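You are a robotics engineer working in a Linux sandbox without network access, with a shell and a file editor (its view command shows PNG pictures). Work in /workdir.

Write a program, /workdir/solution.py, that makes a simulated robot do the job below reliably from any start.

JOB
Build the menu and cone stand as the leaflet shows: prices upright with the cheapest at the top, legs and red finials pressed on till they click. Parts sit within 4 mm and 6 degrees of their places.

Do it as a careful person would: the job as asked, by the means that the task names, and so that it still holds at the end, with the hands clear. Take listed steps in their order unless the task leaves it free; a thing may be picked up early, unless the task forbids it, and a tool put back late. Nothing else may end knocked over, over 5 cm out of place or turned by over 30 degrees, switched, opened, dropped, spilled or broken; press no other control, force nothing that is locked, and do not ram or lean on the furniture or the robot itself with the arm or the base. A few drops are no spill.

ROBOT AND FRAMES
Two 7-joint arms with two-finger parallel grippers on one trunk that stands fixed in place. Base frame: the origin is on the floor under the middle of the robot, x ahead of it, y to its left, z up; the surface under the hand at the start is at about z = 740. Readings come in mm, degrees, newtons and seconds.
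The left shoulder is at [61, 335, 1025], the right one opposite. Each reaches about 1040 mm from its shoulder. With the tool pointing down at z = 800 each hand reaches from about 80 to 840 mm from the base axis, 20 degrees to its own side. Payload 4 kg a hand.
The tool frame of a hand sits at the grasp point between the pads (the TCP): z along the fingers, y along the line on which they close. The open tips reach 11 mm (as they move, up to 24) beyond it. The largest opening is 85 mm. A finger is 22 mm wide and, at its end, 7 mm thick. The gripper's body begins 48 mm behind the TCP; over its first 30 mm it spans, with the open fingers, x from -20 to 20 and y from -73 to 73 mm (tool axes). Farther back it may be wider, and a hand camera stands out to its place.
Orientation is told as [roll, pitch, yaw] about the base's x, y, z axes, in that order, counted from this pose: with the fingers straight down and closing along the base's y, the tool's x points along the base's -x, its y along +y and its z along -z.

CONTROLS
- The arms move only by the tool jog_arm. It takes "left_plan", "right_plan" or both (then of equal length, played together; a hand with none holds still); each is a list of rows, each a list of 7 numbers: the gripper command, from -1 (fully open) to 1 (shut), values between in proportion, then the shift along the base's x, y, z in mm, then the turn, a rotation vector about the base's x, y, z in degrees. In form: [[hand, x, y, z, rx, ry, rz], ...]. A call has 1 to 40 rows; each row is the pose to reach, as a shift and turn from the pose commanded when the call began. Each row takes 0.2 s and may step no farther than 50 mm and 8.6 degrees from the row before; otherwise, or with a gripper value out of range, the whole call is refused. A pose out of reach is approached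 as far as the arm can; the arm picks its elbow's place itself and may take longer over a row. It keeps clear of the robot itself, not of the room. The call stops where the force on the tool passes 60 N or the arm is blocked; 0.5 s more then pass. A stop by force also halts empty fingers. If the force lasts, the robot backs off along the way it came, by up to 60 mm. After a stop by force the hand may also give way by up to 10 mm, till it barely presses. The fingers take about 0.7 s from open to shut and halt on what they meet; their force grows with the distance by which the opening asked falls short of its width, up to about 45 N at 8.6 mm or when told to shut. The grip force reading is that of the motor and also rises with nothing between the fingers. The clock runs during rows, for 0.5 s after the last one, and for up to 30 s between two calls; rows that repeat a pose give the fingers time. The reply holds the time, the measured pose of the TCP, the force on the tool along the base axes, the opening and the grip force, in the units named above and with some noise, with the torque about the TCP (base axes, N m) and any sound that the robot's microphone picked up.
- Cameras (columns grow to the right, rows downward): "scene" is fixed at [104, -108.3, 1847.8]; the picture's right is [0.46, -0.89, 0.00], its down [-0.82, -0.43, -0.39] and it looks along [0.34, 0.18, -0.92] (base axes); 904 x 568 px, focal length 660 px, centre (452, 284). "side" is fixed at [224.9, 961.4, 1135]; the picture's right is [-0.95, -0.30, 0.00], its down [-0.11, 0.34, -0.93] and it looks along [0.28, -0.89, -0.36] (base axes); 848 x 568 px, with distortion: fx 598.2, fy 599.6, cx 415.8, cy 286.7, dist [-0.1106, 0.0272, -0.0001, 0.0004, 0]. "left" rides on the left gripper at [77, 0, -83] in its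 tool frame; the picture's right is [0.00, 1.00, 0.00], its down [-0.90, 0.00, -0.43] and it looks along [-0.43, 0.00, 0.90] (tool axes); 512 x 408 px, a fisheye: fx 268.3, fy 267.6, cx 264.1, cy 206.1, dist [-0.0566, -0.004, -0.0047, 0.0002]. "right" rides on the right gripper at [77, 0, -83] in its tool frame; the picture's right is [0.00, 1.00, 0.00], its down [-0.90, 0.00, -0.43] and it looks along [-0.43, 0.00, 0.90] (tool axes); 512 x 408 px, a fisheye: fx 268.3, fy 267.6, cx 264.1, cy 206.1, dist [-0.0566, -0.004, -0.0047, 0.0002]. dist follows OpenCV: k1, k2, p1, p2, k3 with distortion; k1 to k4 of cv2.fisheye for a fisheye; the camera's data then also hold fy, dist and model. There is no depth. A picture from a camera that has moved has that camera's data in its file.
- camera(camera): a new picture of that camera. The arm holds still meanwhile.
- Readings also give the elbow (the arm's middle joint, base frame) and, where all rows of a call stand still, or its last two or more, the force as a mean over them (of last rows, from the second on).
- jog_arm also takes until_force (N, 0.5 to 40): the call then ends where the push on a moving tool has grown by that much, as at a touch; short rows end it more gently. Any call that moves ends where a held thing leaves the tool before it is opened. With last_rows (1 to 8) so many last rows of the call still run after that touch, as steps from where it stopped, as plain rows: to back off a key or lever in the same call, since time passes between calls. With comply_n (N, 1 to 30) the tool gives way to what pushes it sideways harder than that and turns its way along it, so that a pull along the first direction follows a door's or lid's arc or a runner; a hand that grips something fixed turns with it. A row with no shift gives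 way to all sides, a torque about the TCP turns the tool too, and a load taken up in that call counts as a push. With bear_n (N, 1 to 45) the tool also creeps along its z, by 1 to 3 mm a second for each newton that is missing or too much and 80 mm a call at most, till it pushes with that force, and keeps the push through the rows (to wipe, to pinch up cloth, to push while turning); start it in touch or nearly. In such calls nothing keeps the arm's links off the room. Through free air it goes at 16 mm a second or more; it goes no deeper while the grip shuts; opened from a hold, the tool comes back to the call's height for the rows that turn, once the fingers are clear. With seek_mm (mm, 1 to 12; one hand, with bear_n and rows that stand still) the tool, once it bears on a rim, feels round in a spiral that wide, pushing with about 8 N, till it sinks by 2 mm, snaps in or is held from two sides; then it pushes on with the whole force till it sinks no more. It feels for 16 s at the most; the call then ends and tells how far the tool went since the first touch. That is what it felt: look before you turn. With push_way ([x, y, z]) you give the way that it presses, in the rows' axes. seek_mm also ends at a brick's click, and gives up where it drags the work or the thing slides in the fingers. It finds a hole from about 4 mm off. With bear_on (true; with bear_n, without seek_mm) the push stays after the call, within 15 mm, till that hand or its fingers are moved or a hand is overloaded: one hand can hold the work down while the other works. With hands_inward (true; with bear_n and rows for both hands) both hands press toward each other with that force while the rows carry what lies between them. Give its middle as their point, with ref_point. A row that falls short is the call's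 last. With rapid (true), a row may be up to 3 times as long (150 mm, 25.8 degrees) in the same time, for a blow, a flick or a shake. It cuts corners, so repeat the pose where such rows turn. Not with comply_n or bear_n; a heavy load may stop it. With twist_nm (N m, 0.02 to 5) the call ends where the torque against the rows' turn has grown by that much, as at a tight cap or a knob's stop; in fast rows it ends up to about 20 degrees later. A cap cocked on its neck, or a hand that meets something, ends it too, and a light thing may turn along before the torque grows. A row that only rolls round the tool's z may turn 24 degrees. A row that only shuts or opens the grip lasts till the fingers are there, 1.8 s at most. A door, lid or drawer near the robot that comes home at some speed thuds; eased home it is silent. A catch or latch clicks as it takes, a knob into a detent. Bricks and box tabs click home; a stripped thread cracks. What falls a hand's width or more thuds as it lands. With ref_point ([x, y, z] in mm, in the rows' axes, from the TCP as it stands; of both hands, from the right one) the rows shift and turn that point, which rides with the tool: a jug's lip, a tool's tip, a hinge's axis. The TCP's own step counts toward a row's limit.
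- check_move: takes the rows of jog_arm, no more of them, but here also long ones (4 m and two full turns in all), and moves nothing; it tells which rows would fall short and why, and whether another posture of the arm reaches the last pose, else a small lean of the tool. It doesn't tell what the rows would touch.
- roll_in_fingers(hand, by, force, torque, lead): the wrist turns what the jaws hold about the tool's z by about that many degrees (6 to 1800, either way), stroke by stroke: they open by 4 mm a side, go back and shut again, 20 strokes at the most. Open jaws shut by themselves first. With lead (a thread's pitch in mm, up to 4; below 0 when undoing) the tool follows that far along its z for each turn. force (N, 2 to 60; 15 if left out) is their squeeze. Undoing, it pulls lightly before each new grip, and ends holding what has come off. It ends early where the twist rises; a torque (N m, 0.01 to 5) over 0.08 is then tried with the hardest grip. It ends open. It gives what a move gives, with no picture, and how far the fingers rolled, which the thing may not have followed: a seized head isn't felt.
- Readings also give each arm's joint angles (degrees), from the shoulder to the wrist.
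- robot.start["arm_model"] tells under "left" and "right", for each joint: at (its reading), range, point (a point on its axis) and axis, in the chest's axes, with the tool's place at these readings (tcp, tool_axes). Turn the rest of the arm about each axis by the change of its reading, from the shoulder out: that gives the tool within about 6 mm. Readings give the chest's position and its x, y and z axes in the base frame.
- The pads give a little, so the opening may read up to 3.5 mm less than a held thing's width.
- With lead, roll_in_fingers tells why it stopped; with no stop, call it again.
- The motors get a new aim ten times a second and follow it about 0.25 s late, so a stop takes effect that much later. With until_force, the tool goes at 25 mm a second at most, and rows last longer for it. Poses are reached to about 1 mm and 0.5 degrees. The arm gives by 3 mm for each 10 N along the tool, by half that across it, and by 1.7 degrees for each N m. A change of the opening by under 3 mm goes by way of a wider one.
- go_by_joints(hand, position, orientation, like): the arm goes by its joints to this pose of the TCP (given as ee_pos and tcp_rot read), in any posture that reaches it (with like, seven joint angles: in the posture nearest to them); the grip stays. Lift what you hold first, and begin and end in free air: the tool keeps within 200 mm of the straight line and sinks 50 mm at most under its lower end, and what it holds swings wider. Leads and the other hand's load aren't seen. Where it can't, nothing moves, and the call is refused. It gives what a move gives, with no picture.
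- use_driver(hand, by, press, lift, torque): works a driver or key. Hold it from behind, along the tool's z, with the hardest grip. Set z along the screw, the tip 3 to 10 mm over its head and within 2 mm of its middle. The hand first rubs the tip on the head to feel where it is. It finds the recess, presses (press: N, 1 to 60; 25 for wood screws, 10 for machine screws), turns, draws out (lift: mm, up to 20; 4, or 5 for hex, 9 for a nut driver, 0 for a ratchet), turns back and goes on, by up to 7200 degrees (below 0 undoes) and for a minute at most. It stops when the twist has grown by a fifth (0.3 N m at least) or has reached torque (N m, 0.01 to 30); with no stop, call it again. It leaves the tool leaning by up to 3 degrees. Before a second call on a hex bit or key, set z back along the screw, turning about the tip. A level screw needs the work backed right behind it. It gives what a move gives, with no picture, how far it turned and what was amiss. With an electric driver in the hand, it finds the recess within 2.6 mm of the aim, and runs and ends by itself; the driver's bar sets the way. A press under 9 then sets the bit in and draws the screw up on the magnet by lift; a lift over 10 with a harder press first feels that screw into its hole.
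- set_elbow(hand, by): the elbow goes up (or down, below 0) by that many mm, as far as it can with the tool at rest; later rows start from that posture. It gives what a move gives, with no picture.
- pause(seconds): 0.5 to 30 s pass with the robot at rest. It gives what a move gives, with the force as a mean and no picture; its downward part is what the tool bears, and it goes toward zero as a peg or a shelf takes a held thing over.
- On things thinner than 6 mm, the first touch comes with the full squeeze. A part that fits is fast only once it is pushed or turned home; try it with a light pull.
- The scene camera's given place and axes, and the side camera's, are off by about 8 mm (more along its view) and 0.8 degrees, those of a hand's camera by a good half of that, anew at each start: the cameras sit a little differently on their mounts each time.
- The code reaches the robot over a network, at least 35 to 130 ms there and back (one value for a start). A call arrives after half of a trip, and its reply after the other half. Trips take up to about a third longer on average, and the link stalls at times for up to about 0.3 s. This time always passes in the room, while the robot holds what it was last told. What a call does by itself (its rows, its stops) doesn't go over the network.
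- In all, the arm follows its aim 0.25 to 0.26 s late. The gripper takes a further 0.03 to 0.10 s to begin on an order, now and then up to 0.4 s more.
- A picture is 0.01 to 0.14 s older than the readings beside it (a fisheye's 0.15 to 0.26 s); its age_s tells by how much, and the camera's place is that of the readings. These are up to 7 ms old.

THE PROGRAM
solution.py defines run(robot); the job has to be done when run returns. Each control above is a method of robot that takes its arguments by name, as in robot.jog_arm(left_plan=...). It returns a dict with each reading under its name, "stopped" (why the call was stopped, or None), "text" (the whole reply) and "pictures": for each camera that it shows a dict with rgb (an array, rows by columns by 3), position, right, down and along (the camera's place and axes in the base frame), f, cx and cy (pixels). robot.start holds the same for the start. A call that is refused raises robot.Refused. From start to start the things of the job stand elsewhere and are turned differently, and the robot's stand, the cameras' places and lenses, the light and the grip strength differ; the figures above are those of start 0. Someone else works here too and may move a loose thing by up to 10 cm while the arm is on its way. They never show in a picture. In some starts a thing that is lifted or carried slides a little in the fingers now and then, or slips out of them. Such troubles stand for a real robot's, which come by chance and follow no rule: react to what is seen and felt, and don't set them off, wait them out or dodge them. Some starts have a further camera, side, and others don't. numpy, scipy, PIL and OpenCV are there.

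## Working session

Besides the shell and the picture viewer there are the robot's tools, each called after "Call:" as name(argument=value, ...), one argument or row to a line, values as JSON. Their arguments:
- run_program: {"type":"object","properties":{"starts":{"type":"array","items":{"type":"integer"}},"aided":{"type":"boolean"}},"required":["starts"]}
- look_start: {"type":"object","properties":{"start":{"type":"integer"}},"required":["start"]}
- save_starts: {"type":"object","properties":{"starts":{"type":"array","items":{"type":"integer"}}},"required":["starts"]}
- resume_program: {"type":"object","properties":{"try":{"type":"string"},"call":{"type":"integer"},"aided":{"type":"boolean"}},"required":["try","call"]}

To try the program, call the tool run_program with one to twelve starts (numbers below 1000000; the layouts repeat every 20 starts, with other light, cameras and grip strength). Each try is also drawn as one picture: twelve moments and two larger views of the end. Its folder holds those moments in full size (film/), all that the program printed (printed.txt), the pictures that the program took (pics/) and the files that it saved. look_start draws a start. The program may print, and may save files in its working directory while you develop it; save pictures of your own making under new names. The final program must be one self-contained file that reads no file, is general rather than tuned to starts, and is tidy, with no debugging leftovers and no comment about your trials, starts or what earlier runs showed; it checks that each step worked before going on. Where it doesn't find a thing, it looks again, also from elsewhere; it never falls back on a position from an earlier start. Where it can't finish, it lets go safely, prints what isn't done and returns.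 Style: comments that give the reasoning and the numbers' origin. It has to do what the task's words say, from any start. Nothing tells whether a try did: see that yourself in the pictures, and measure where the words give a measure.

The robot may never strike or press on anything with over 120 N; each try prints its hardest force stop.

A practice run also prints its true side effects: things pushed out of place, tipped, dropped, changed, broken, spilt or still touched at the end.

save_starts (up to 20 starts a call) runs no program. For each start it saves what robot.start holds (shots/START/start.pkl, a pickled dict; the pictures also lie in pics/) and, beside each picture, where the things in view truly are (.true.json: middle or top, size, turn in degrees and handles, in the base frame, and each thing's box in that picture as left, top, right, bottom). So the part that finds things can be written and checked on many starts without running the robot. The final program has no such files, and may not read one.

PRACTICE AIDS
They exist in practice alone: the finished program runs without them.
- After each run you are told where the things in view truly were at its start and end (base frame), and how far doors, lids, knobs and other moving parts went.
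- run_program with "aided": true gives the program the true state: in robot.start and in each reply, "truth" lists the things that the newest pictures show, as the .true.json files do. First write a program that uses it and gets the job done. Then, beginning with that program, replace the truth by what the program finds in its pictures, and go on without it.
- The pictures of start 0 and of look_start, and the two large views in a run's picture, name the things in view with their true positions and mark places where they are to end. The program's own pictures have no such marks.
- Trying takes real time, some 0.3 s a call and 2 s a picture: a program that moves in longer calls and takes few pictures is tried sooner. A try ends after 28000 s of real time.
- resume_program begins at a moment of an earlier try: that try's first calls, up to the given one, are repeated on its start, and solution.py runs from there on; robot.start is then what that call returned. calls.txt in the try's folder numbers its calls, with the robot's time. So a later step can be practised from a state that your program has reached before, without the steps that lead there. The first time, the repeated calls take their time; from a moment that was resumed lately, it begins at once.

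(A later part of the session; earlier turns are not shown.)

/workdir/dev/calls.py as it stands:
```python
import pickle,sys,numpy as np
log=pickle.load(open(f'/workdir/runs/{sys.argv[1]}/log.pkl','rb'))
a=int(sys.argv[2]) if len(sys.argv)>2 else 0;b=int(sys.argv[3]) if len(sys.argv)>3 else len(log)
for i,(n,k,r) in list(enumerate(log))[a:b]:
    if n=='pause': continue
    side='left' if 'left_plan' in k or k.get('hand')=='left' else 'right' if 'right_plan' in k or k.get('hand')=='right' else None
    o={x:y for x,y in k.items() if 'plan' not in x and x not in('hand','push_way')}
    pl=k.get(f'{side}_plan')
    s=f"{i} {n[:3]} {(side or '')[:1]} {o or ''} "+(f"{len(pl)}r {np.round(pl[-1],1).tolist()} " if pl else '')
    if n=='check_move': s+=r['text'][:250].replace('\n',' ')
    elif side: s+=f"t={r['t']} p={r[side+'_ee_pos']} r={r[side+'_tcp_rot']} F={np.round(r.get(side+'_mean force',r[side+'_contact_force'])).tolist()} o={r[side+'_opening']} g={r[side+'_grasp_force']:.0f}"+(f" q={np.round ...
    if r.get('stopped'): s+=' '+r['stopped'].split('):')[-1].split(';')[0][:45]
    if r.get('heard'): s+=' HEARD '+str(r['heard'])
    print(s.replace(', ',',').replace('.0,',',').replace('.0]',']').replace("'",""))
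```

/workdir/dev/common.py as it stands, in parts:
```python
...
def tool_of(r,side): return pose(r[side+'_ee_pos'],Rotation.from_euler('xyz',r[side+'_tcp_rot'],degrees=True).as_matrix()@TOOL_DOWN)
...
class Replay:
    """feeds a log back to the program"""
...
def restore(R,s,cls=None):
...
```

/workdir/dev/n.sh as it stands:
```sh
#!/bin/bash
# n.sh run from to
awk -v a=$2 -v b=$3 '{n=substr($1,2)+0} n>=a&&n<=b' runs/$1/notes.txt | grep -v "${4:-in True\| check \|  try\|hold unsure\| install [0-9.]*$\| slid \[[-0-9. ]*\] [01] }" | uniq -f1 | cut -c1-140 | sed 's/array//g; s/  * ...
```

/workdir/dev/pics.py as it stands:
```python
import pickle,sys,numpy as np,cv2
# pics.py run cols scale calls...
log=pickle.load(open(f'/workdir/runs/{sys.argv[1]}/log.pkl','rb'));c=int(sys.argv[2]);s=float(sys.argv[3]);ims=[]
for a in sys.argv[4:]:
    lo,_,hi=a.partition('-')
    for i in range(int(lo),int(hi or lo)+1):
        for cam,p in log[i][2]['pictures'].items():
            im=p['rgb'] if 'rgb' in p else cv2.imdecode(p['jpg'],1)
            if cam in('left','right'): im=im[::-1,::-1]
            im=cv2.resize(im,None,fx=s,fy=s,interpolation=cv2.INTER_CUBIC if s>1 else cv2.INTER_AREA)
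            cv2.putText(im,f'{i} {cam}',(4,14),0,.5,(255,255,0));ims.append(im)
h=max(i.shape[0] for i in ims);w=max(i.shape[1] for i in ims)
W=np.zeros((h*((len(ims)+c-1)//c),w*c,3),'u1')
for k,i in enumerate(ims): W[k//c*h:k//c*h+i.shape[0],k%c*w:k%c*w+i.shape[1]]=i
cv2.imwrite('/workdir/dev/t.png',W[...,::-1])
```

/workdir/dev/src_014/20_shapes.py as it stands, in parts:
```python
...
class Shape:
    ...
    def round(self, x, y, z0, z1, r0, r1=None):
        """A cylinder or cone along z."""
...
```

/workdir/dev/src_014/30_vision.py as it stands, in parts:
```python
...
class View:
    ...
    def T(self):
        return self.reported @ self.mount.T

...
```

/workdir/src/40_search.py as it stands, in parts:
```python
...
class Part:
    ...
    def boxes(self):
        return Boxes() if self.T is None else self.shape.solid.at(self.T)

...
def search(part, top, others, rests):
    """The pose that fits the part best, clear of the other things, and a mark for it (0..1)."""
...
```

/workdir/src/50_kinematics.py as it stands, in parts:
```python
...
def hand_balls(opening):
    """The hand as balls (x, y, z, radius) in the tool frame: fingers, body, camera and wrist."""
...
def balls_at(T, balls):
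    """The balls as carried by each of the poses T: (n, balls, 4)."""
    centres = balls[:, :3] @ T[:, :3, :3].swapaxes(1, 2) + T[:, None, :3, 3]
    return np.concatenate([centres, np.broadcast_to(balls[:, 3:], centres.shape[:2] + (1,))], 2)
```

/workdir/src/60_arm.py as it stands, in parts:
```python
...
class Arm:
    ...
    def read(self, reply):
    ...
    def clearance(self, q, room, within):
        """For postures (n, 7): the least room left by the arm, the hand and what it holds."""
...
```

View /workdir/dev/t.png

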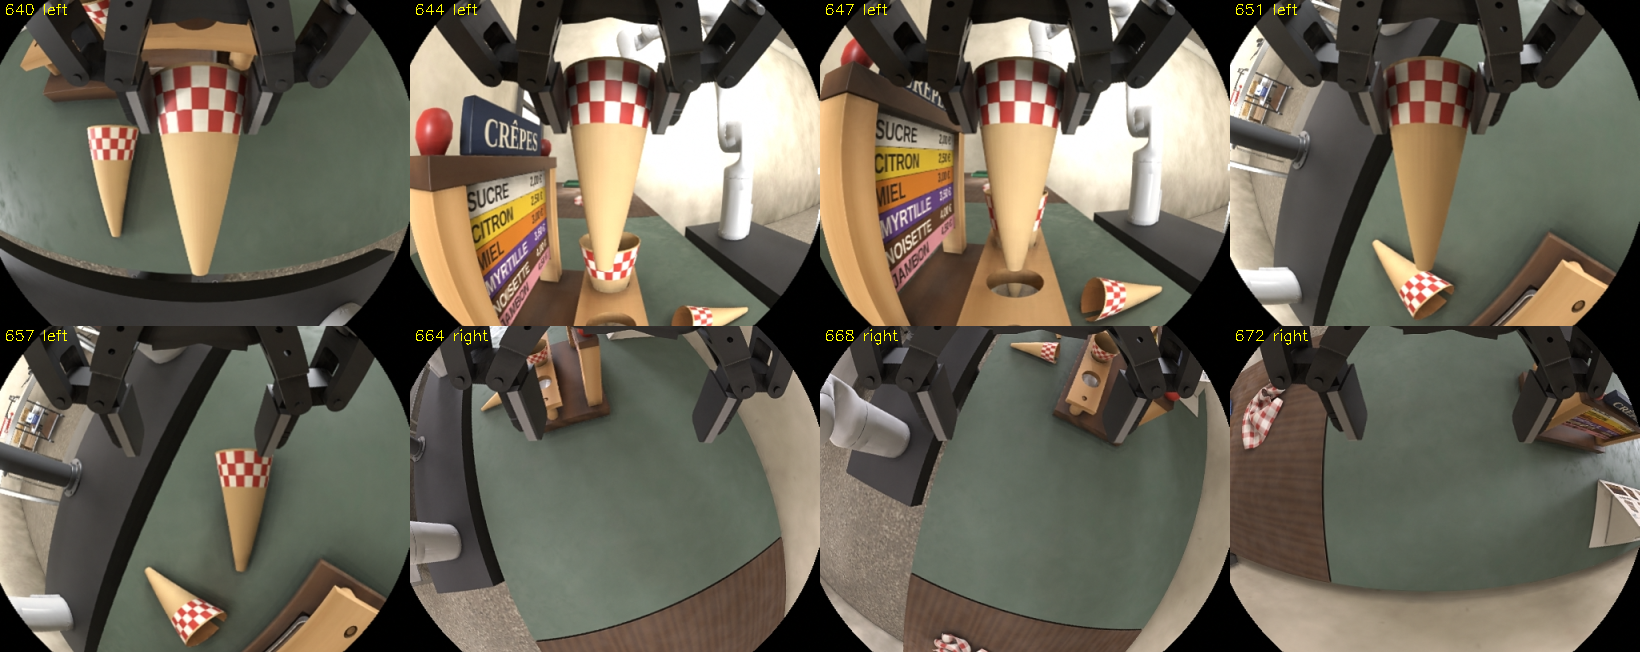

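View /workdir/dev/t2.png

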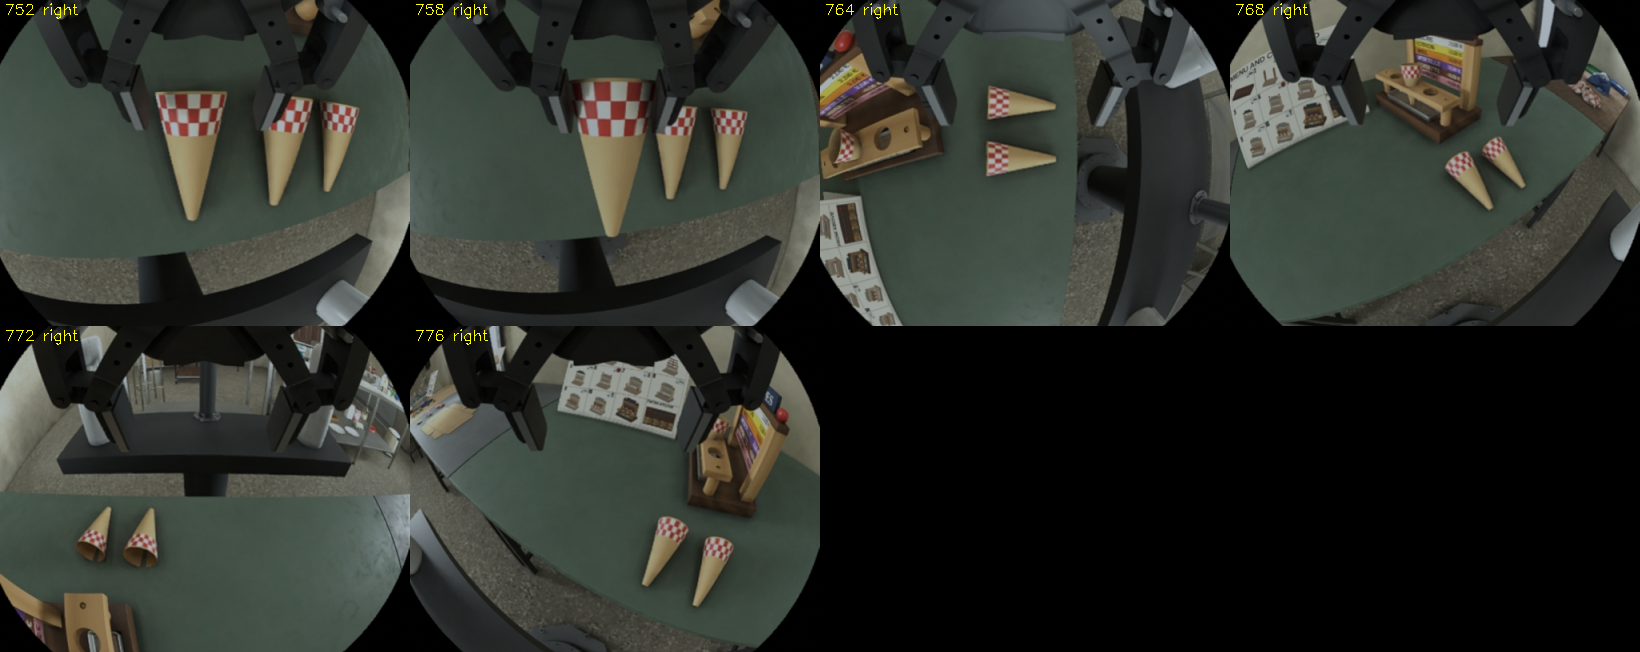

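```bash
cd /workdir; export OMP_NUM_THREADS=1 OPENBLAS_NUM_THREADS=1; dev/n.sh 015_start134 104 260 '  try' | head -40; python3 dev/calls.py 015_start134 124 134 | cut -c1-170;  python3 dev/calls.py 015_start134 630 640 | cut -c1-170; python3 dev/calls.py 015_start134 681 686 | cut -c1-170;python3 dev/calls.py 015_start134 729 733 | cut -c1-170; python3 dev/pics.py 015_start134 4 0.8 116-139 632-640 678-683 728-730
```

```text
[133] in False al 0.5 h 30.6 30.1 0 0 stand ['0.64'] [ 0.2 -0.1 -0.1]
[145] in False al 0.5 h 30.4 29.7 0 0 stand ['0.65'] [-0.2 -0.3 -0. ]
[159] in False al 0.5 h 29.5 28.1 0 0 stand ['0.64'] [-0.1 -0.2 -0. ]
[160] SETBACK the post does not go in
[206] look for post 260 [ 526.3 -271.3 761.3] (([ 526.8, -271.9, 755.1]), ([ 1., -0., -0.]))
[206] groove [ 3.3 -2.4 0. -2.5]
[206] == post install 0.2
[226] hold unsure 0.25 0.76
[226] slid [0.4 0.5 1.4 1. ] 4 0.83 0.89
[236] in True al 0.6 h -0.2 -0.2 0 0 stand ['0.66'] [ 0.1 0.1 -0.1]
[240] check [-0.2 -0.1 0.5 0.1 0.3 -0.1] 0.35 0.8 0.89
[240] groove 0.24 0.0
[240] == pink slat install 0.2
124 jog l  5r [1,0.8,-1.8,-41.9,-0.2,0.3,0.3] t=203.3 p=[572.9,-100.5,952.8] r=[0.3,-45.4,-99.2] F=[-0,-0,-1] o=30.3 g=32
126 cam  {camera: left} 
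127 jog l  2r [1,0.6,-0.4,-7,0,-0,-0.3] t=205.6 p=[573.4,-101,945.9] r=[0.3,-45.3,-99.2] F=[-0,-1,-1] o=30.3 g=32
128 jog l  2r [1,0.4,-0,0.4,0,-0.1,-0.2] t=206.6 p=[574.1,-101.5,946] r=[0.4,-45.3,-99.8] F=[0,0,-2] o=30.3 g=32
129 jog l  2r [1,-0.3,0.5,0.3,0,-0,0.3] t=207.5 p=[573.8,-100.5,946.8] r=[0.3,-45.3,-99.2] F=[-0,-0,-1] o=30.3 g=32
130 jog l  2r [1,0,-0.5,-0.5,0,-0.1,-0.2] t=208.5 p=[574.2,-101.5,946.5] r=[0.3,-45.3,-99.7] F=[1,0,-1] o=30.3 g=32
131 jog l {until_force: 5} 18r [1,0,0,-39.2,0,0,0] t=209.9 p=[574.5,-100.9,945.9] r=[0.4,-45.5,-99.8] F=[-0,-0,1] o=30.3 g=32  the force on the tool changed by as much as
132 jog l {bear_n: 10,seek_mm: 3} 3r [1,0,0,0,0,0,0] t=227.0 p=[576.8,-101.4,945.4] r=[0,-45.2,-101.4] F=[-1,1,7] o=30.3 g=32
133 jog l {until_force: 6} 17r [1,0,0,-38.1,0,0,0] t=228.5 p=[576.9,-101.7,945.4] r=[0.1,-45.3,-100.4] F=[-1,0,1] o=30.3 g=31  the force on the tool changed by as much as
630 jog r  2r [1,0.3,0.9,-7.1,-0,-0.1,-0.3] t=1018.6 p=[500.8,22.9,867.8] r=[-0.1,24,-98.8] F=[0,-1,-2] o=56.4 g=31
631 jog r  2r [1,-0.4,0.2,0.1,-0,-0,0.2] t=1019.5 p=[500.5,23.2,867.8] r=[-0.1,24.1,-98.3] F=[0,-1,-1] o=56.4 g=32
632 jog r  2r [1,-0.1,-0.1,0.1,-0.1,-0,-0.3] t=1020.5 p=[500,23.3,868] r=[0,23.6,-98.8] F=[-0,1,-1] o=56.4 g=32
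633 jog r  2r [1,0.4,-0.2,-0.1,0.4,-0,0.3] t=1021.5 p=[500.1,23.2,867.7] r=[-0.1,24.1,-98.3] F=[-0,-0,-1] o=56.4 g=32
634 jog r  2r [1,0.3,-0.1,0.2,-0.1,-0,-0.3] t=1022.4 p=[501,22.5,868.2] r=[-0.1,24.2,-98.8] F=[0,0,-2] o=56.4 g=31
635 jog r  2r [1,-0.6,0.6,-0.3,-0.2,-0,0.2] t=1023.4 p=[500.9,23.8,868] r=[0,23.7,-98.3] F=[-1,0,-2] o=56.4 g=32
636 jog r {until_force: 5} 12r [1,0,0,-25.4,0,0,0] t=1025.7 p=[500.4,24.2,855.9] r=[0,23.5,-98.3] F=[1,1,-0] o=56.4 g=32  the force on the tool changed by as much as 
637 jog r  3r [-0.6,0,0,0,0,0,0] t=1027.0 p=[500.3,23.8,855.7] r=[0,23.5,-98.3] F=[-0,0,0] o=70.3 g=0
638 jog r  6r [-0.6,0,0,77.2,0,0,0] t=1028.8 p=[500,23.5,933.2] r=[0.2,23.8,-98.3] F=[0,0,-1] o=70.3 g=0
681 cam  {camera: left} 
682 jog l  2r [-0.6,-0.3,-0.6,-5.4,0.2,0.4,0] t=1093.4 p=[388.2,-57.9,806.2] r=[-0.2,15.9,0] F=[0,0,-0] o=68.2 g=0
683 jog l {until_force: 6} 14r [-0.6,0,0,-29.4,0,0,0] t=1096.9 p=[387.9,-59,781.9] r=[-0.4,15.1,0] F=[-0,1,1] o=68.2 g=0  the force on the tool changed by as much as 
684 jog l  3r [-0.6,0,0,0,0,0,0] t=1098.0 p=[387.8,-59.2,782.1] r=[-0.1,15.6,0.2] F=[-1,1,2] o=68.2 g=0
685 jog l  7r [-0.6,0,0,90,0,0,0] t=1100.0 p=[387.5,-58.1,871.7] r=[0.1,16,0.2] F=[0,-1,-0] o=68.2 g=0
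729 jog l  2r [-0.6,-0.1,-0.6,-5.3,0.2,0.2,-0] t=1182.6 p=[388.5,-58.9,806.6] r=[0.2,15.9,0.2] F=[0,0,-0] o=68.2 g=0
730 jog l {until_force: 6} 14r [-0.6,0,0,-29.7,0,0,0] t=1186.1 p=[388.2,-59.5,781.8] r=[-0.3,15.2,0.1] F=[-2,1,1] o=68.2 g=0  the force on the tool changed by as much as 
731 jog l  3r [-0.6,0,0,0,0,0,0] t=1187.3 p=[388.1,-58.7,782] r=[0.1,15.5,0.3] F=[-1,0,2] o=68.2 g=0
732 jog l  7r [-0.6,0,0,90,0,0,0] t=1189.3 p=[388.1,-59.6,871.8] r=[0.1,15.7,0.3] F=[1,-0,1] o=68.2 g=0
```

View /workdir/dev/t.png

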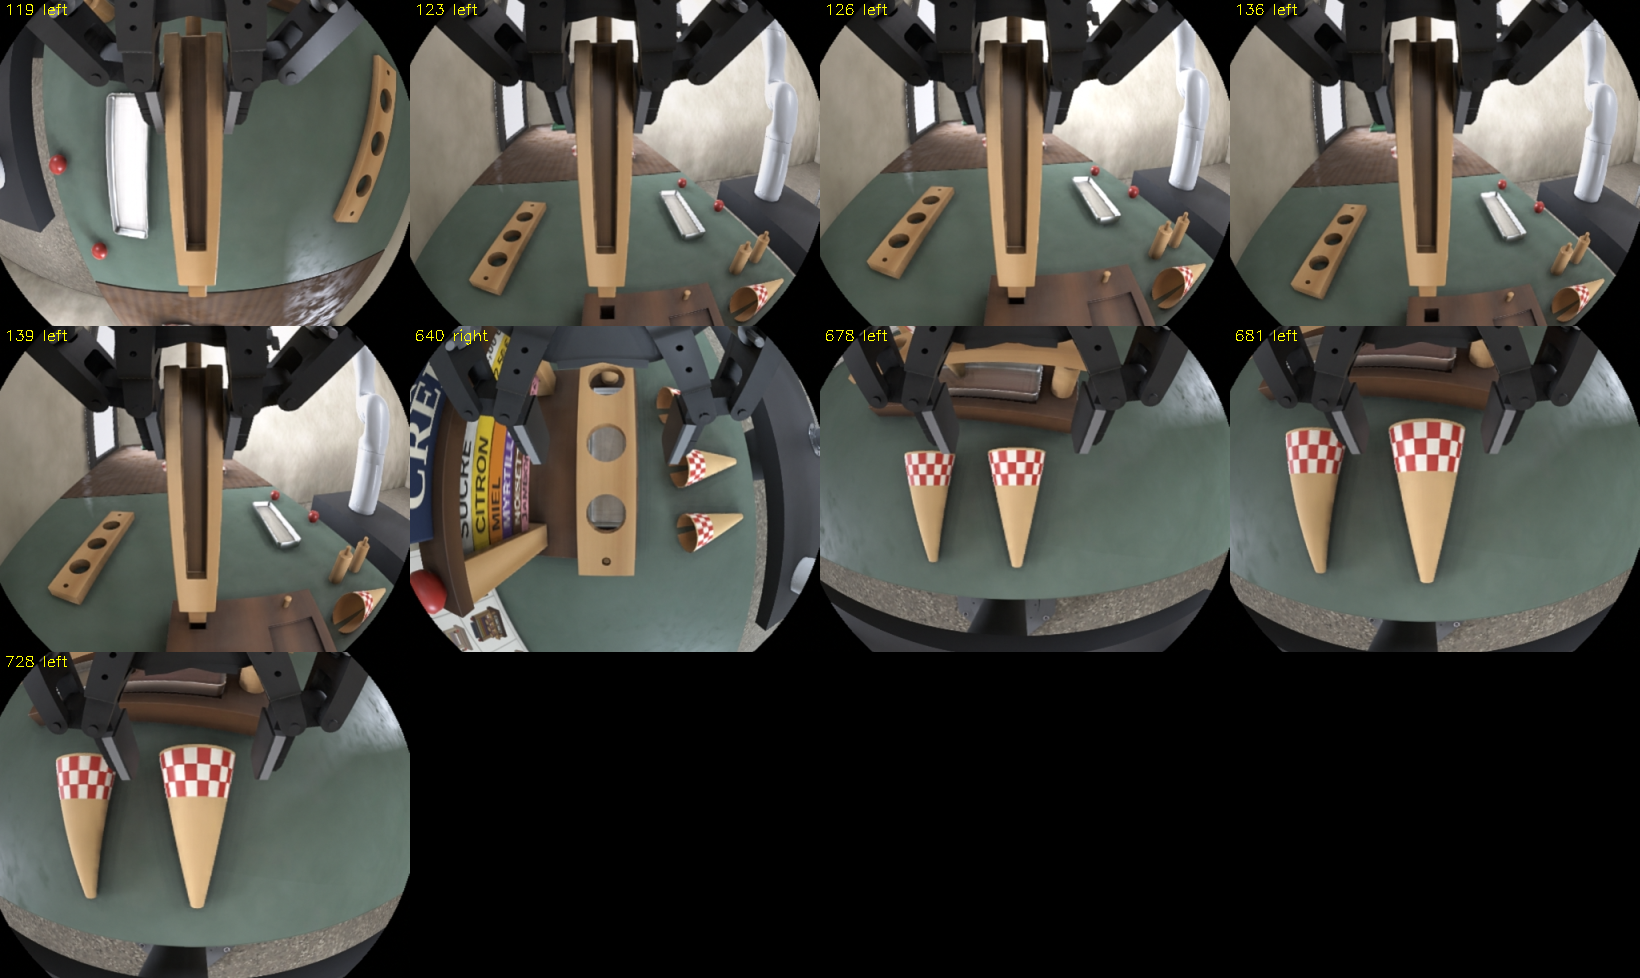

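```bash
cd /workdir; export OMP_NUM_THREADS=1 OPENBLAS_NUM_THREADS=1; cat > dev/stats.py <<'E'
import glob,re,sys,collections,numpy as np
S=collections.defaultdict(list)
for f in sorted(sum((glob.glob(f'/workdir/runs/{p}_*/notes.txt') for p in sys.argv[1:]),[])):
    k=h=None
    for l in open(f):
        if '] == ' in l: k=l.split('== ')[1].rsplit(' ',2)[0];k='slat' if 'slat' in k else k
        m=re.search(r'in True al \S+ h (\S+) (\S+)',l)
        if m: h=float(m[2])
        m=re.search(r'check \[(.*)\] (\S+) (\S+) (\S+)',l)
        if m: S[k].append((h,*map(float,m[1].split()),float(m[2]),float(m[3]),float(m[4]),int(f.split('start')[1].split('/')[0])))
np.set_printoptions(precision=1,suppress=True,linewidth=170)
for k,v in S.items():
    v=np.array(v);print(k,len(v),'h',np.percentile(v[:,0],[0,10,50,90,100]),'dz',np.percentile(v[:,3],[0,10,50,90,100]),'pitch',np.percentile(abs(v[:,5]),[50,90,100]))
    print('    odd:',[(int(r[-1]),r[0],r[3],r[5],r[7]) for r in v.tolist() if r[0]>3.5 or r[3]>2.5 or abs(r[5])>1.2])
E
python3 dev/stats.py 011 015; cat > dev/t_x.py <<'E'
exec(open('/workdir/dev/common.py').read())
run='015_start134';R=Replay(run);snaps=pickle.load(open(f'/workdir/runs/{run}/snaps.pkl','rb'))
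s=[s for s in snaps if s['n']==728][0];b,arm=restore(R,s,Builder);T=tool_of(R.log[730][2],'left');print(R.log[730][2]['text'][:700])
B=hand_balls(68);W=balls_at(T[None],B)[0]
for p in b.parts:
    c=p.boxes.clearance(W,30)
    if c.min()<25: print(p.name,c.min().round(1),B[c.argmin()],W[c.argmin()])
E
python3 dev/t_x.py
```

```text
post 52 h [-1.5 -0.3  1.1  1.9  3.2] dz [-1.1  0.3  0.8  1.2  1.6] pitch [0.2 0.4 0.6]
    odd: []
slat 140 h [-2.1 -0.5 -0.1  0.7  4.9] dz [-0.9 -0.3  0.5  1.8  3.6] pitch [0.1 0.3 1.2]
    odd: [(107, 0.2, 2.8, 0.2, 0.53), (114, 0.1, 2.6, -0.0, 0.72), (114, 1.4, 3.3, 0.1, 0.9), (126, 4.9, 0.9, -0.0, 0.7), (128, -0.2, 3.6, 0.2, 0.85), (129, 0.1, 2.8, -0.0, 0.91)]
top rail 22 h [-1.3 -0.3  0.1  0.6  8. ] dz [-1.1 -0.6  0.1  0.7  1.7] pitch [0.4 0.5 0.6]
    odd: [(117, 8.0, 0.3, -0.4, 0.38)]
trough 22 h [-3.3 -0.5 -0.2  0.2  4.1] dz [-0.5  0.1  0.6  1.6  3.3] pitch [0.2 0.5 0.7]
    odd: [(101, 4.1, 3.3, -0.5, 0.94), (107, 0.4, 3.2, 0.1, 0.91)]
cone rail 22 h [-1.  -0.6 -0.3  5.3  5.5] dz [-0.5 -0.4 -0.2  5.   6.1] pitch [0.1 2.2 2.4]
    odd: [(101, 5.4, 6.1, -2.4, 0.66), (132, 5.5, 5.9, -2.4, 0.72), (134, 5.4, 5.5, -2.4, 0.75), (135, 4.8, -0.3, 0.1, 0.82)]
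cone 61 h [0.8 1.1 1.6 3.  6.6] dz [-1.5 -0.5  0.2  1.2  3.9] pitch [0.5 1.  1.7]
    odd: [(101, 3.1, 3.7, -0.2, 0.46), (101, 3.4, 3.0, -0.1, 0.67), (102, 2.8, -1.5, 1.7, 0.6), (107, 2.2, 0.8, 1.7, 0.58), (134, 3.3, 3.9, -1.0, 0.48), (134, 6.6, 0.4, -0.4, 0.73)]
t: 1186.1
left_ee_pos: [388.2, -59.5, 781.8]
left_tcp_rot: [-0.3, 15.2, 0.1]
left_contact_force: [-2.1, 0.8, 1.3]
left_torque: [-0.07, -0.2, 0.05]
left_opening: 68.2
left_grasp_force: 0.0
left_joint angles: [36.1, 52.3, -13.3, 79.8, -0.6, 59.2, 134.9]
left_elbow: [329.9, 138.7, 1280.5]
right_ee_pos: [330.1, -520.2, 1080.9]
right_tcp_rot: [0.0, 0.0, 145.0]
right_contact_force: [0.0, 0.1, -0.1]
right_torque: [-0.02, -0.01, 0.02]
right_opening: 85.2
right_grasp_force: 0.1
right_joint angles: [-7.4, 2.3, 29.6, 98.0, -1.2, 80.0, 2.1]
right_elbow: [76.8, -337.9, 1446.8]
left joints allow a turn about the tool's z of: [80.0, -350.0]
chest position: [-0.0, -0.2, 1024.8]
chest axes: [[1.0, 0.0, 0.000
cone rail 10.5 [-38.  -8. -97.  16.] [450.33 -66.88 865.48  16.  ]
cone 17.0 [ -38.    8. -113.   16.] [454.47 -50.79 880.84  16.  ]
cone 6.1 [ -6.    63.   -23.51   2.  ] [399.96   3.64 802.6    2.  ]
cone 4.8 [-9.   36.   14.49  2.  ] [392.97 -23.57 765.28   2.  ]
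```

```bash
cd /workdir; ls; ls src dev; wc -l src/*
```

```text
__pycache__
dev
pics
runs
shots
solution.py
src
start0
dev:
ba.py
ba2.py
build.sh
c1.pkl
c2.pkl
cache_005_start0.pkl
cache_006_start1.pkl
cache_006_start13.pkl
cache_006_start19.pkl
cache_006_start7.pkl
cache_006_start8.pkl
cache_007_start12.pkl
cache_007_start15.pkl
cache_007_start16.pkl
cache_007_start2.pkl
cache_007_start3.pkl
cache_007_start4.pkl
cache_007_start6.pkl
cache_007_start9.pkl
calls.py
cases.txt
col.py
common.py
crop.py
dims.py
dump.py
ed.py
holdpic.py
k0.py
lib0.py
m0r.npy
mk_resume.py
mont.py
n.sh
pics.py
rec.py
rect.py
sc0.png
sc1.png
sc2.png
sc3.png
sc4.png
shade_data.pkl
slips.py
snaps_008_start0.pkl
snaps_008_start3.pkl
src_009
src_010
src_011
src_014
stats.py
t.png
t0.py
t1.py
t2.png
t2.py
t3.py
t_case.py
t_conf.py
t_conf2.py
t_dry.py
t_faces.py
t_fall.py
t_fall2.py
t_fin.py
t_fin0.py
t_flip.py
t_flip0.py
t_groove.py
t_hold.py
t_hold2.py
t_kin.py
t_loc.py
t_loc2.py
t_moves.py
t_plan.py
t_rep.py
t_search.py
t_seat.py
t_short.py
t_size.py
t_slide.py
t_stock.py
t_text.py
t_way.py
t_x.py
tr.py
x_drop.py
x_job.py
x_resume.py
x_survey.py

src:
10_geometry.py
20_shapes.py
30_vision.py
40_search.py
50_kinematics.py
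60_arm.py
70_grasps.py
80_bench.py
90_job.py
   168 src/10_geometry.py
   216 src/20_shapes.py
   268 src/30_vision.py
   448 src/40_search.py
   142 src/50_kinematics.py
   270 src/60_arm.py
   276 src/70_grasps.py
   310 src/80_bench.py
   437 src/90_job.py
  2535 total
```

```bash
cd /workdir; cat src/10_* src/20_*
```

```text
import collections
import functools
import itertools
import math

import cv2
import numpy as np
from scipy.linalg import eigh
from scipy.sparse.csgraph import dijkstra
from scipy.spatial import KDTree
from scipy.spatial.transform import Rotation

# ======================================================================
# Poses: 4x4 matrices in mm; angles in degrees
# ======================================================================

TABLE_Z = 740.0
TOOL_DOWN = np.diag([-1.0, 1.0, -1.0])      # the tool's axes at roll = pitch = yaw = 0
X, Y, Z = np.eye(3)                         # the axes of a part or of the tool
UP = np.array([0.0, 0.0, 1.0])


def turn(vector):
    """Rotation matrix of a rotation vector."""
    return Rotation.from_rotvec(np.asarray(vector, float), degrees=True).as_matrix()


def turn_of(matrix):
    """Rotation vector of a rotation matrix."""
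    return Rotation.from_matrix(matrix).as_rotvec(degrees=True)


def pose(place=(0, 0, 0), axes=None):
    T = np.eye(4)
    T[:3, 3] = place
    if axes is not None:
        T[:3, :3] = axes
    return T


def yawed(place, yaw):
    return pose(place, turn([0, 0, yaw]))


def inverse(T):
    return pose(-T[:3, :3].T @ T[:3, 3], T[:3, :3].T)


def carry(T, points):
    return np.asarray(points, float) @ T[:3, :3].T + T[:3, 3]


def shifted(T, shift):
    return pose(T[:3, 3] + shift, T[:3, :3])


def turned(T, vector, about):
    """T turned by a rotation vector about a point, both in the base frame."""
    R = turn(vector)
    return pose(about + R @ (T[:3, 3] - about), R @ T[:3, :3])


def gap(A, B):
    """Distance and angle between two poses."""
    return (float(np.linalg.norm(A[:3, 3] - B[:3, 3])),
            float(np.linalg.norm(turn_of(A[:3, :3] @ B[:3, :3].T))))


def between(A, B, share):
    return pose(A[:3, 3] + share * (B[:3, 3] - A[:3, 3]), turn(share * turn_of(B[:3, :3] @ A[:3, :3].T)) @ A[:3, :3])


def unit(v):
    v = np.asarray(v, float)
    return v / (np.linalg.norm(v, axis=-1, keepdims=True) + 1e-12)


def angle_between(a, b):
    return math.degrees(math.acos(np.clip(unit(a) @ unit(b), -1, 1)))


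def heading(v):
    return math.degrees(math.atan2(v[1], v[0]))


def level(azimuth):
    """The level unit vector of that heading."""
    return np.array([math.cos(math.radians(azimuth)), math.sin(math.radians(azimuth)), 0.0])


class Boxes:
    """A set of oriented boxes, for asking what hides a point and what is near it."""

    def __init__(self, centres=(), axes=(), halves=()):
        self.centres = np.array(centres, float).reshape(-1, 3)
        self.axes = np.array(axes, float).reshape(-1, 3, 3)
        self.halves = np.array(halves, float).reshape(-1, 3)

    @staticmethod
    def spanning(*spans):
        """Upright boxes, each given as (x0, x1, y0, y1, z0, z1)."""
        s = np.array(spans, float).reshape(-1, 3, 2)
        return Boxes(s.mean(2), [np.eye(3)] * len(s), abs(s[..., 1] - s[..., 0]) / 2)

    @staticmethod
    def union(sets):
        sets = [Boxes()] + list(sets)
        return Boxes(*(np.concatenate([getattr(b, name) for b in sets])
                       for name in ("centres", "axes", "halves")))

    def at(self, T):
        return Boxes(carry(T, self.centres), T[:3, :3] @ self.axes, self.halves)

    def grown(self, by):
        return Boxes(self.centres, self.axes, self.halves + by)

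    def depths(self, eye, rays):
        """How far each ray runs from the eye before it meets a box."""
        best = np.full(len(rays), np.inf)
        for centre, axes, half in zip(self.centres, self.axes, self.halves):
            way = axes.T @ rays.T + 1e-9
            passing, span = ((centre - eye) @ axes)[:, None] / way, half[:, None] / abs(way)
            enter = np.maximum((passing - span).max(0), 0)
            np.minimum(best, enter, out=best, where=enter < (passing + span).min(0))
        return best

    def hide(self, points, eye):
        """Which points have a box between them and the eye."""
        if not len(points):
            return np.zeros(0, bool)
        # Only boxes near the bundle of sight lines need the exact test.
        middle = points.mean(0)
        sight = eye - middle
        share = ((self.centres - middle) @ sight / (sight @ sight)).clip(0, 1)
        near = (np.linalg.norm(self.centres - middle - share[:, None] * sight, axis=1)
                < np.linalg.norm(self.halves, axis=1) + np.linalg.norm(points - middle, axis=1).max())
        near = Boxes(self.centres[near], self.axes[near], self.halves[near])
        return near.depths(eye, unit(points - eye)) < np.linalg.norm(points - eye, axis=1)

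    def clearance(self, balls, within):
        """How far each ball (x, y, z, radius) is from the nearest box, capped at `within`."""
        order = np.argsort(balls[:, 2] - balls[:, 3])
        points, radii = balls[order, :3], balls[order, 3]
        extent = np.einsum("bij,bj->bi", abs(self.axes), self.halves) + within
        # Most balls are far above most boxes, so each box only meets those that hang low enough.
        counts = np.searchsorted(points[:, 2] - radii, self.centres[:, 2] + extent[:, 2])
        low = np.minimum.accumulate(points - radii[:, None])[counts - 1]
        high = np.maximum.accumulate(points + radii[:, None])[counts - 1]
        near = (counts > 0) & ((self.centres + extent > low) & (self.centres - extent < high)).all(1)
        best = np.full(len(balls), float(within))
        for centre, axes, half, n in zip(self.centres[near], self.axes[near], self.halves[near], counts[near]):
            out = abs((points[:n] - centre) @ axes) - half
            deepest = np.maximum(np.maximum(out[:, 0], out[:, 1]), out[:, 2])
            np.maximum(out, 0, out=out)
            apart = np.sqrt(np.einsum("ni,ni->n", out, out)) + np.minimum(deepest, 0) - radii[:n]
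            np.minimum(best[:n], apart, out=best[:n])
        return best[np.argsort(order)]

    def skin(self, step):
        """Points on the boxes' faces, at most `step` apart."""
        found = []
        for centre, axes, half in zip(self.centres, self.axes, self.halves):
            ticks = [np.linspace(-1, 1, int(np.ceil(2 * h / step)) + 1) for h in half]
            grid = np.stack(np.meshgrid(*ticks), -1).reshape(-1, 3)
            found.append(centre + (grid[abs(grid).max(1) == 1] * half) @ axes.T)
        return np.concatenate(found)


# ======================================================================
# The kit. Sizes were measured in calibrated hand-camera pictures.
# Each part's frame has z up as the part sits in the finished stand.
# ======================================================================

class Shape:
    """A part as the camera sees it (its edges) and as the hand meets it (its boxes)."""

    def __init__(self):
        self.lines, self.rounds, self.holes, self.balls = [], [], [], []
        self.solid = Boxes()        # holds the whole part
        self.core = Boxes()         # lies wholly inside it, to tell its own hidden edges

    def block(self, *span, edges=True):
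        box = Boxes.spanning(span)
        self.solid = Boxes.union([self.solid, box])
        self.core = Boxes.union([self.core, box.grown(-0.3)])
        if edges:
            self.frame(*span)
        return self

    def frame(self, x0, x1, y0, y1, z0, z1):
        for z in (z0, z1):
            self.rim(x0, x1, y0, y1, z)
        for x, y in itertools.product((x0, x1), (y0, y1)):
            self.line((x, y, z0), (x, y, z1))
        return self

    def rim(self, x0, x1, y0, y1, z):
        return self.line((x0, y0, z), (x1, y0, z), (x1, y1, z), (x0, y1, z), (x0, y0, z))

    def line(self, *corners):
        self.lines += [np.array(pair, float) for pair in zip(corners, corners[1:])]
        return self

    def round(self, x, y, z0, z1, r0, r1=None):
        """A cylinder or cone along z."""
        r1 = r0 if r1 is None else r1
        self.rounds.append((x, y, z0, z1, r0, r1))
        count = 1 if r0 == r1 else 6
        zs, rs = np.linspace(z0, z1, count + 1), np.linspace(r0, r1, count + 1)
        for i in range(count):
            outer, inner = max(rs[i:i + 2]), 0.69 * min(rs[i:i + 2])
            self.solid = Boxes.union([self.solid, Boxes.spanning(
                (x - outer, x + outer, y - outer, y + outer, zs[i], zs[i + 1]))])
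            self.core = Boxes.union([self.core, Boxes.spanning(
                (x - inner, x + inner, y - inner, y + inner, zs[i] + 0.3, zs[i + 1] - 0.3))])
        return self

    def hole(self, x, y, z, r):
        self.holes.append((x, y, z, r))
        return self

    def ball(self, z, r):
        self.balls.append((z, r))
        self.solid = Boxes.union([self.solid, Boxes.spanning((-r, r, -r, r, z - r, z + r))])
        self.core = Boxes.union([self.core, Boxes([z * UP], [np.eye(3)], [0.55 * r] * 3)])
        return self

    def skin(self):
        return self.solid.skin(20)

    def outline(self, eye, step):
        """Points about `step` apart on the edges and outlines seen from `eye` (part frame).

        Returns the points, their tangents and the number of the edge each lies on.
        """
        pieces = []

        def straight(a, b):
            length = np.linalg.norm(b - a)
            count = max(2, int(length / step))
            # Corners are left out: there the picture's edge is rounded off.
            share = np.linspace(0, 1, count)[:, None] * 0.9 + 0.05 if length > 30 else \
                (np.arange(count)[:, None] + 1) / (count + 1)
            pieces.append((a + share * (b - a), np.tile(unit(b - a), (count, 1))))

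        def circle(centre, r, u, v, keep=None):
            phi = np.linspace(0, 2 * np.pi, max(12, int(9 * r / step)), endpoint=False)[:, None]
            out, along = np.cos(phi) * u + np.sin(phi) * v, np.cos(phi) * v - np.sin(phi) * u
            points = centre + r * out
            shown = slice(None) if keep is None else keep(points, out)
            pieces.append((points[shown], along[shown]))

        for a, b in self.lines:
            straight(a, b)
        for x, y, z, r in self.holes:
            circle(np.array([x, y, z]), r, X, Y)
        for x, y, z0, z1, r0, r1 in self.rounds:
            slope = (r1 - r0) / (z1 - z0)
            for z, r, cap_seen in ((z0, r0, eye[2] < z0), (z1, r1, eye[2] > z1)):
                circle(np.array([x, y, z]), r, X, Y, lambda p, out: cap_seen | (
                    ((eye - p) * (out - slope * UP)).sum(1) > 0))
            # The outline is where the wall's normal stands square to the line of sight.
            aside = np.array([eye[0] - x, eye[1] - y, 0])
            cosine = (r0 + slope * (eye[2] - z0)) / (np.linalg.norm(aside) + 1e-9)
            for side in (-1, 1):
                if abs(cosine) < 1:
                    out = level(heading(aside) + side * math.degrees(math.acos(cosine)))
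                    straight(np.array([x, y, z0]) + r0 * out, np.array([x, y, z1]) + r1 * out)
                else:
                    pieces.append((np.zeros((0, 3)),) * 2)
        for z, r in self.balls:
            sight = eye - z * UP
            near = r / np.linalg.norm(sight)
            u = unit(np.cross(sight, [0.3, 0.9, 0.1]))
            circle(z * UP + r * near * unit(sight), r * math.sqrt(1 - near ** 2), u, np.cross(unit(sight), u))
        points, tangents = (np.concatenate(column) for column in zip(*pieces))
        edges = np.concatenate([np.full(len(p), i) for i, (p, _) in enumerate(pieces)])
        seen = ~self.core.hide(points, eye)
        return points[seen], tangents[seen], edges[seen]


FOOT_TOP = 34.0
SOCKET_X, SOCKET_Y = 105.0, 52.0        # the posts' sockets, in the foot's frame
PEG_X, PEG_Y = 116.0, -42.0             # the legs' pegs; the trough's recess lies between them
PEG = 12.5
RECESS_DEPTH = 4.0
POST_TOP = 175.7                        # the post's upper shoulder, from its lower one
TENON = 26.0
PIN = 30.2
GROOVE_END = 42.0
SLAT_HEIGHT = 22.0
RAIL_HEIGHT = 15.5
LEG_TOP = 49.5
LEG_PIN = 12.2
CONE_HOLE_X = 68.0
CONE_LENGTH = 115.0
CONE_RADII = 5.0, 28.0


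def make_shapes():
    """Outer edges are given 0.2 mm inside the faces, where their rounding makes them appear."""
    foot = Shape().block(-134.8, 134.8, -79.8, 79.8, 0, FOOT_TOP - 0.7)
    foot.rim(-91.3, 91.3, PEG_Y - 25.5, PEG_Y + 25.5, FOOT_TOP - 0.5)
    for s in (-1, 1):
        foot.rim(s * SOCKET_X - 10.5, s * SOCKET_X + 10.5, SOCKET_Y - 8.5, SOCKET_Y + 8.5, FOOT_TOP - 0.5)
        foot.round(s * PEG_X, PEG_Y, FOOT_TOP - 0.5, FOOT_TOP + PEG, 3.7)

    # The post's groove opens toward its +x.
    w = 14.8
    post = Shape().block(-9.8, 9.8, -8, 8, -TENON, 0).round(0, 0, POST_TOP, POST_TOP + PIN, 4.4)
    post.block(-w, w, -w, w, 0, GROOVE_END, edges=False).block(-w, 7, -w, w, 0, POST_TOP, edges=False)
    post.rim(-w, w, -w, w, 0).line((w, -7, GROOVE_END), (w, 7, GROOVE_END))
    post.line((-w, -w, POST_TOP), (-w, w, POST_TOP)).line((7, -7, POST_TOP), (7, 7, POST_TOP))
    for s in (-1, 1):
        post.block(-w, w, 7 * s, w * s, 0, POST_TOP, edges=False)
        post.line((-w, w * s, 0), (-w, w * s, POST_TOP), (w, w * s, POST_TOP), (w, w * s, 0))
        post.line((w, 7 * s, GROOVE_END), (w, 7 * s, POST_TOP), (7, 7 * s, POST_TOP))

    slat = Shape().block(-96.3, 96.3, -5.8, 5.8, 0.2, SLAT_HEIGHT - 0.2)

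    top_rail = Shape().block(-121.8, 121.8, -14.8, 14.8, 0.2, RAIL_HEIGHT)
    top_rail.block(-74.6, 74.6, -5.2, 5.2, RAIL_HEIGHT, 55.8)
    cone_rail = Shape().block(-132, 132, -28, 28, 0.2, 15)
    for s in (-1, 1):
        top_rail.hole(s * SOCKET_X, 0, RAIL_HEIGHT, 5.5)
        cone_rail.hole(s * PEG_X, 0, 15, 4.2)
    for x in (-CONE_HOLE_X, 0, CONE_HOLE_X):
        cone_rail.hole(x, 0, 15, 18.6)

    # Of the trough only the rolled rim is a clean edge.
    trough = Shape().block(-90, 90, -24, 24, 0, 16.4, edges=False)
    for s in (-1, 1):
        trough.line((-85, 24.1 * s, 16.4), (85, 24.1 * s, 16.4)).line((90.1 * s, -20, 16.4), (90.1 * s, 20, 16.4))

    leg = Shape().round(0, 0, 0.3, LEG_TOP, 12).round(0, 0, LEG_TOP, LEG_TOP + LEG_PIN, 3.7)
    finial = Shape().ball(12.5, 12.8)
    cone = Shape().round(0, 0, 0, CONE_LENGTH, *CONE_RADII)

    # The leaflet is an A3 board that leans back by 30 degrees; its frame lies in the board,
    # at the middle of its lower edge. A prop stands behind it.
    leaflet = Shape().block(0, 3, -210, 210, 0, 300, edges=False)
    leaflet.line((0, -210, 300), (0, -210, 0), (0, 210, 0), (0, 210, 300), (0, -210, 300))
    leaflet.solid = Boxes.union([leaflet.solid, Boxes.spanning((0, 190, -210, 210, -8, 10)).at(
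        pose(axes=turn([0, -30, 0])))])
    return {"leaflet": leaflet, "foot": foot, "post": post, "slat": slat, "top rail": top_rail,
            "cone rail": cone_rail, "trough": trough, "leg": leg, "finial": finial, "cone": cone}


SHAPES = make_shapes()

# What is always there: the table, level with the robot's plate, and on that its mast and shoulders.
TRUNK = Boxes.spanning((-40, 30, -35, 35, TABLE_Z, 1900), (10, 110, 280, 390, TABLE_Z, 1070),
                       (10, 110, -390, -280, TABLE_Z, 1070))
FIXTURES = Boxes.union([Boxes.spanning((-100, 1500, -1500, 1500, 600, TABLE_Z)), TRUNK])


# ----------------------------------------------------------------------
# The hand, in the tool frame
# ----------------------------------------------------------------------

def tip_reach(opening):
    """How far the fingertips stand beyond the TCP: 11 mm open, 24 shut, on a 57 mm link."""
    return math.sqrt(57.15 ** 2 - (opening / 2 - 4.9) ** 2) - 32.7


def finger_boxes(opening):
    """The pads, and the links that carry them."""
    y, tip = opening / 2, tip_reach(opening)
    spans = []
    for s in (-1, 1):
        spans += [(-11, 11, s * y, s * (y + 7.5), tip - 38, tip),
                  (-14, 14, s * (y + 1), s * (y + 14), tip - 46, tip - 27),
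                  (-20, 20, s * (y + 1), s * (y + 31), tip - 66, tip - 38),
                  (-20, 20, 0, s * (55 + 0.22 * opening), -85, tip - 62)]
    return Boxes.spanning(*spans, (-38, 38, -40, 40, -145, -62))


def hand_boxes(opening):
    """The fingers, the body with the wrist behind it, the camera and the wrist's housing."""
    return Boxes.union([finger_boxes(opening), Boxes.spanning(
        (-52, 48, -48, 48, -360, -88), (40, 108, -25, 25, -122, -72), (20, 78, -58, 58, -198, -138))])
```

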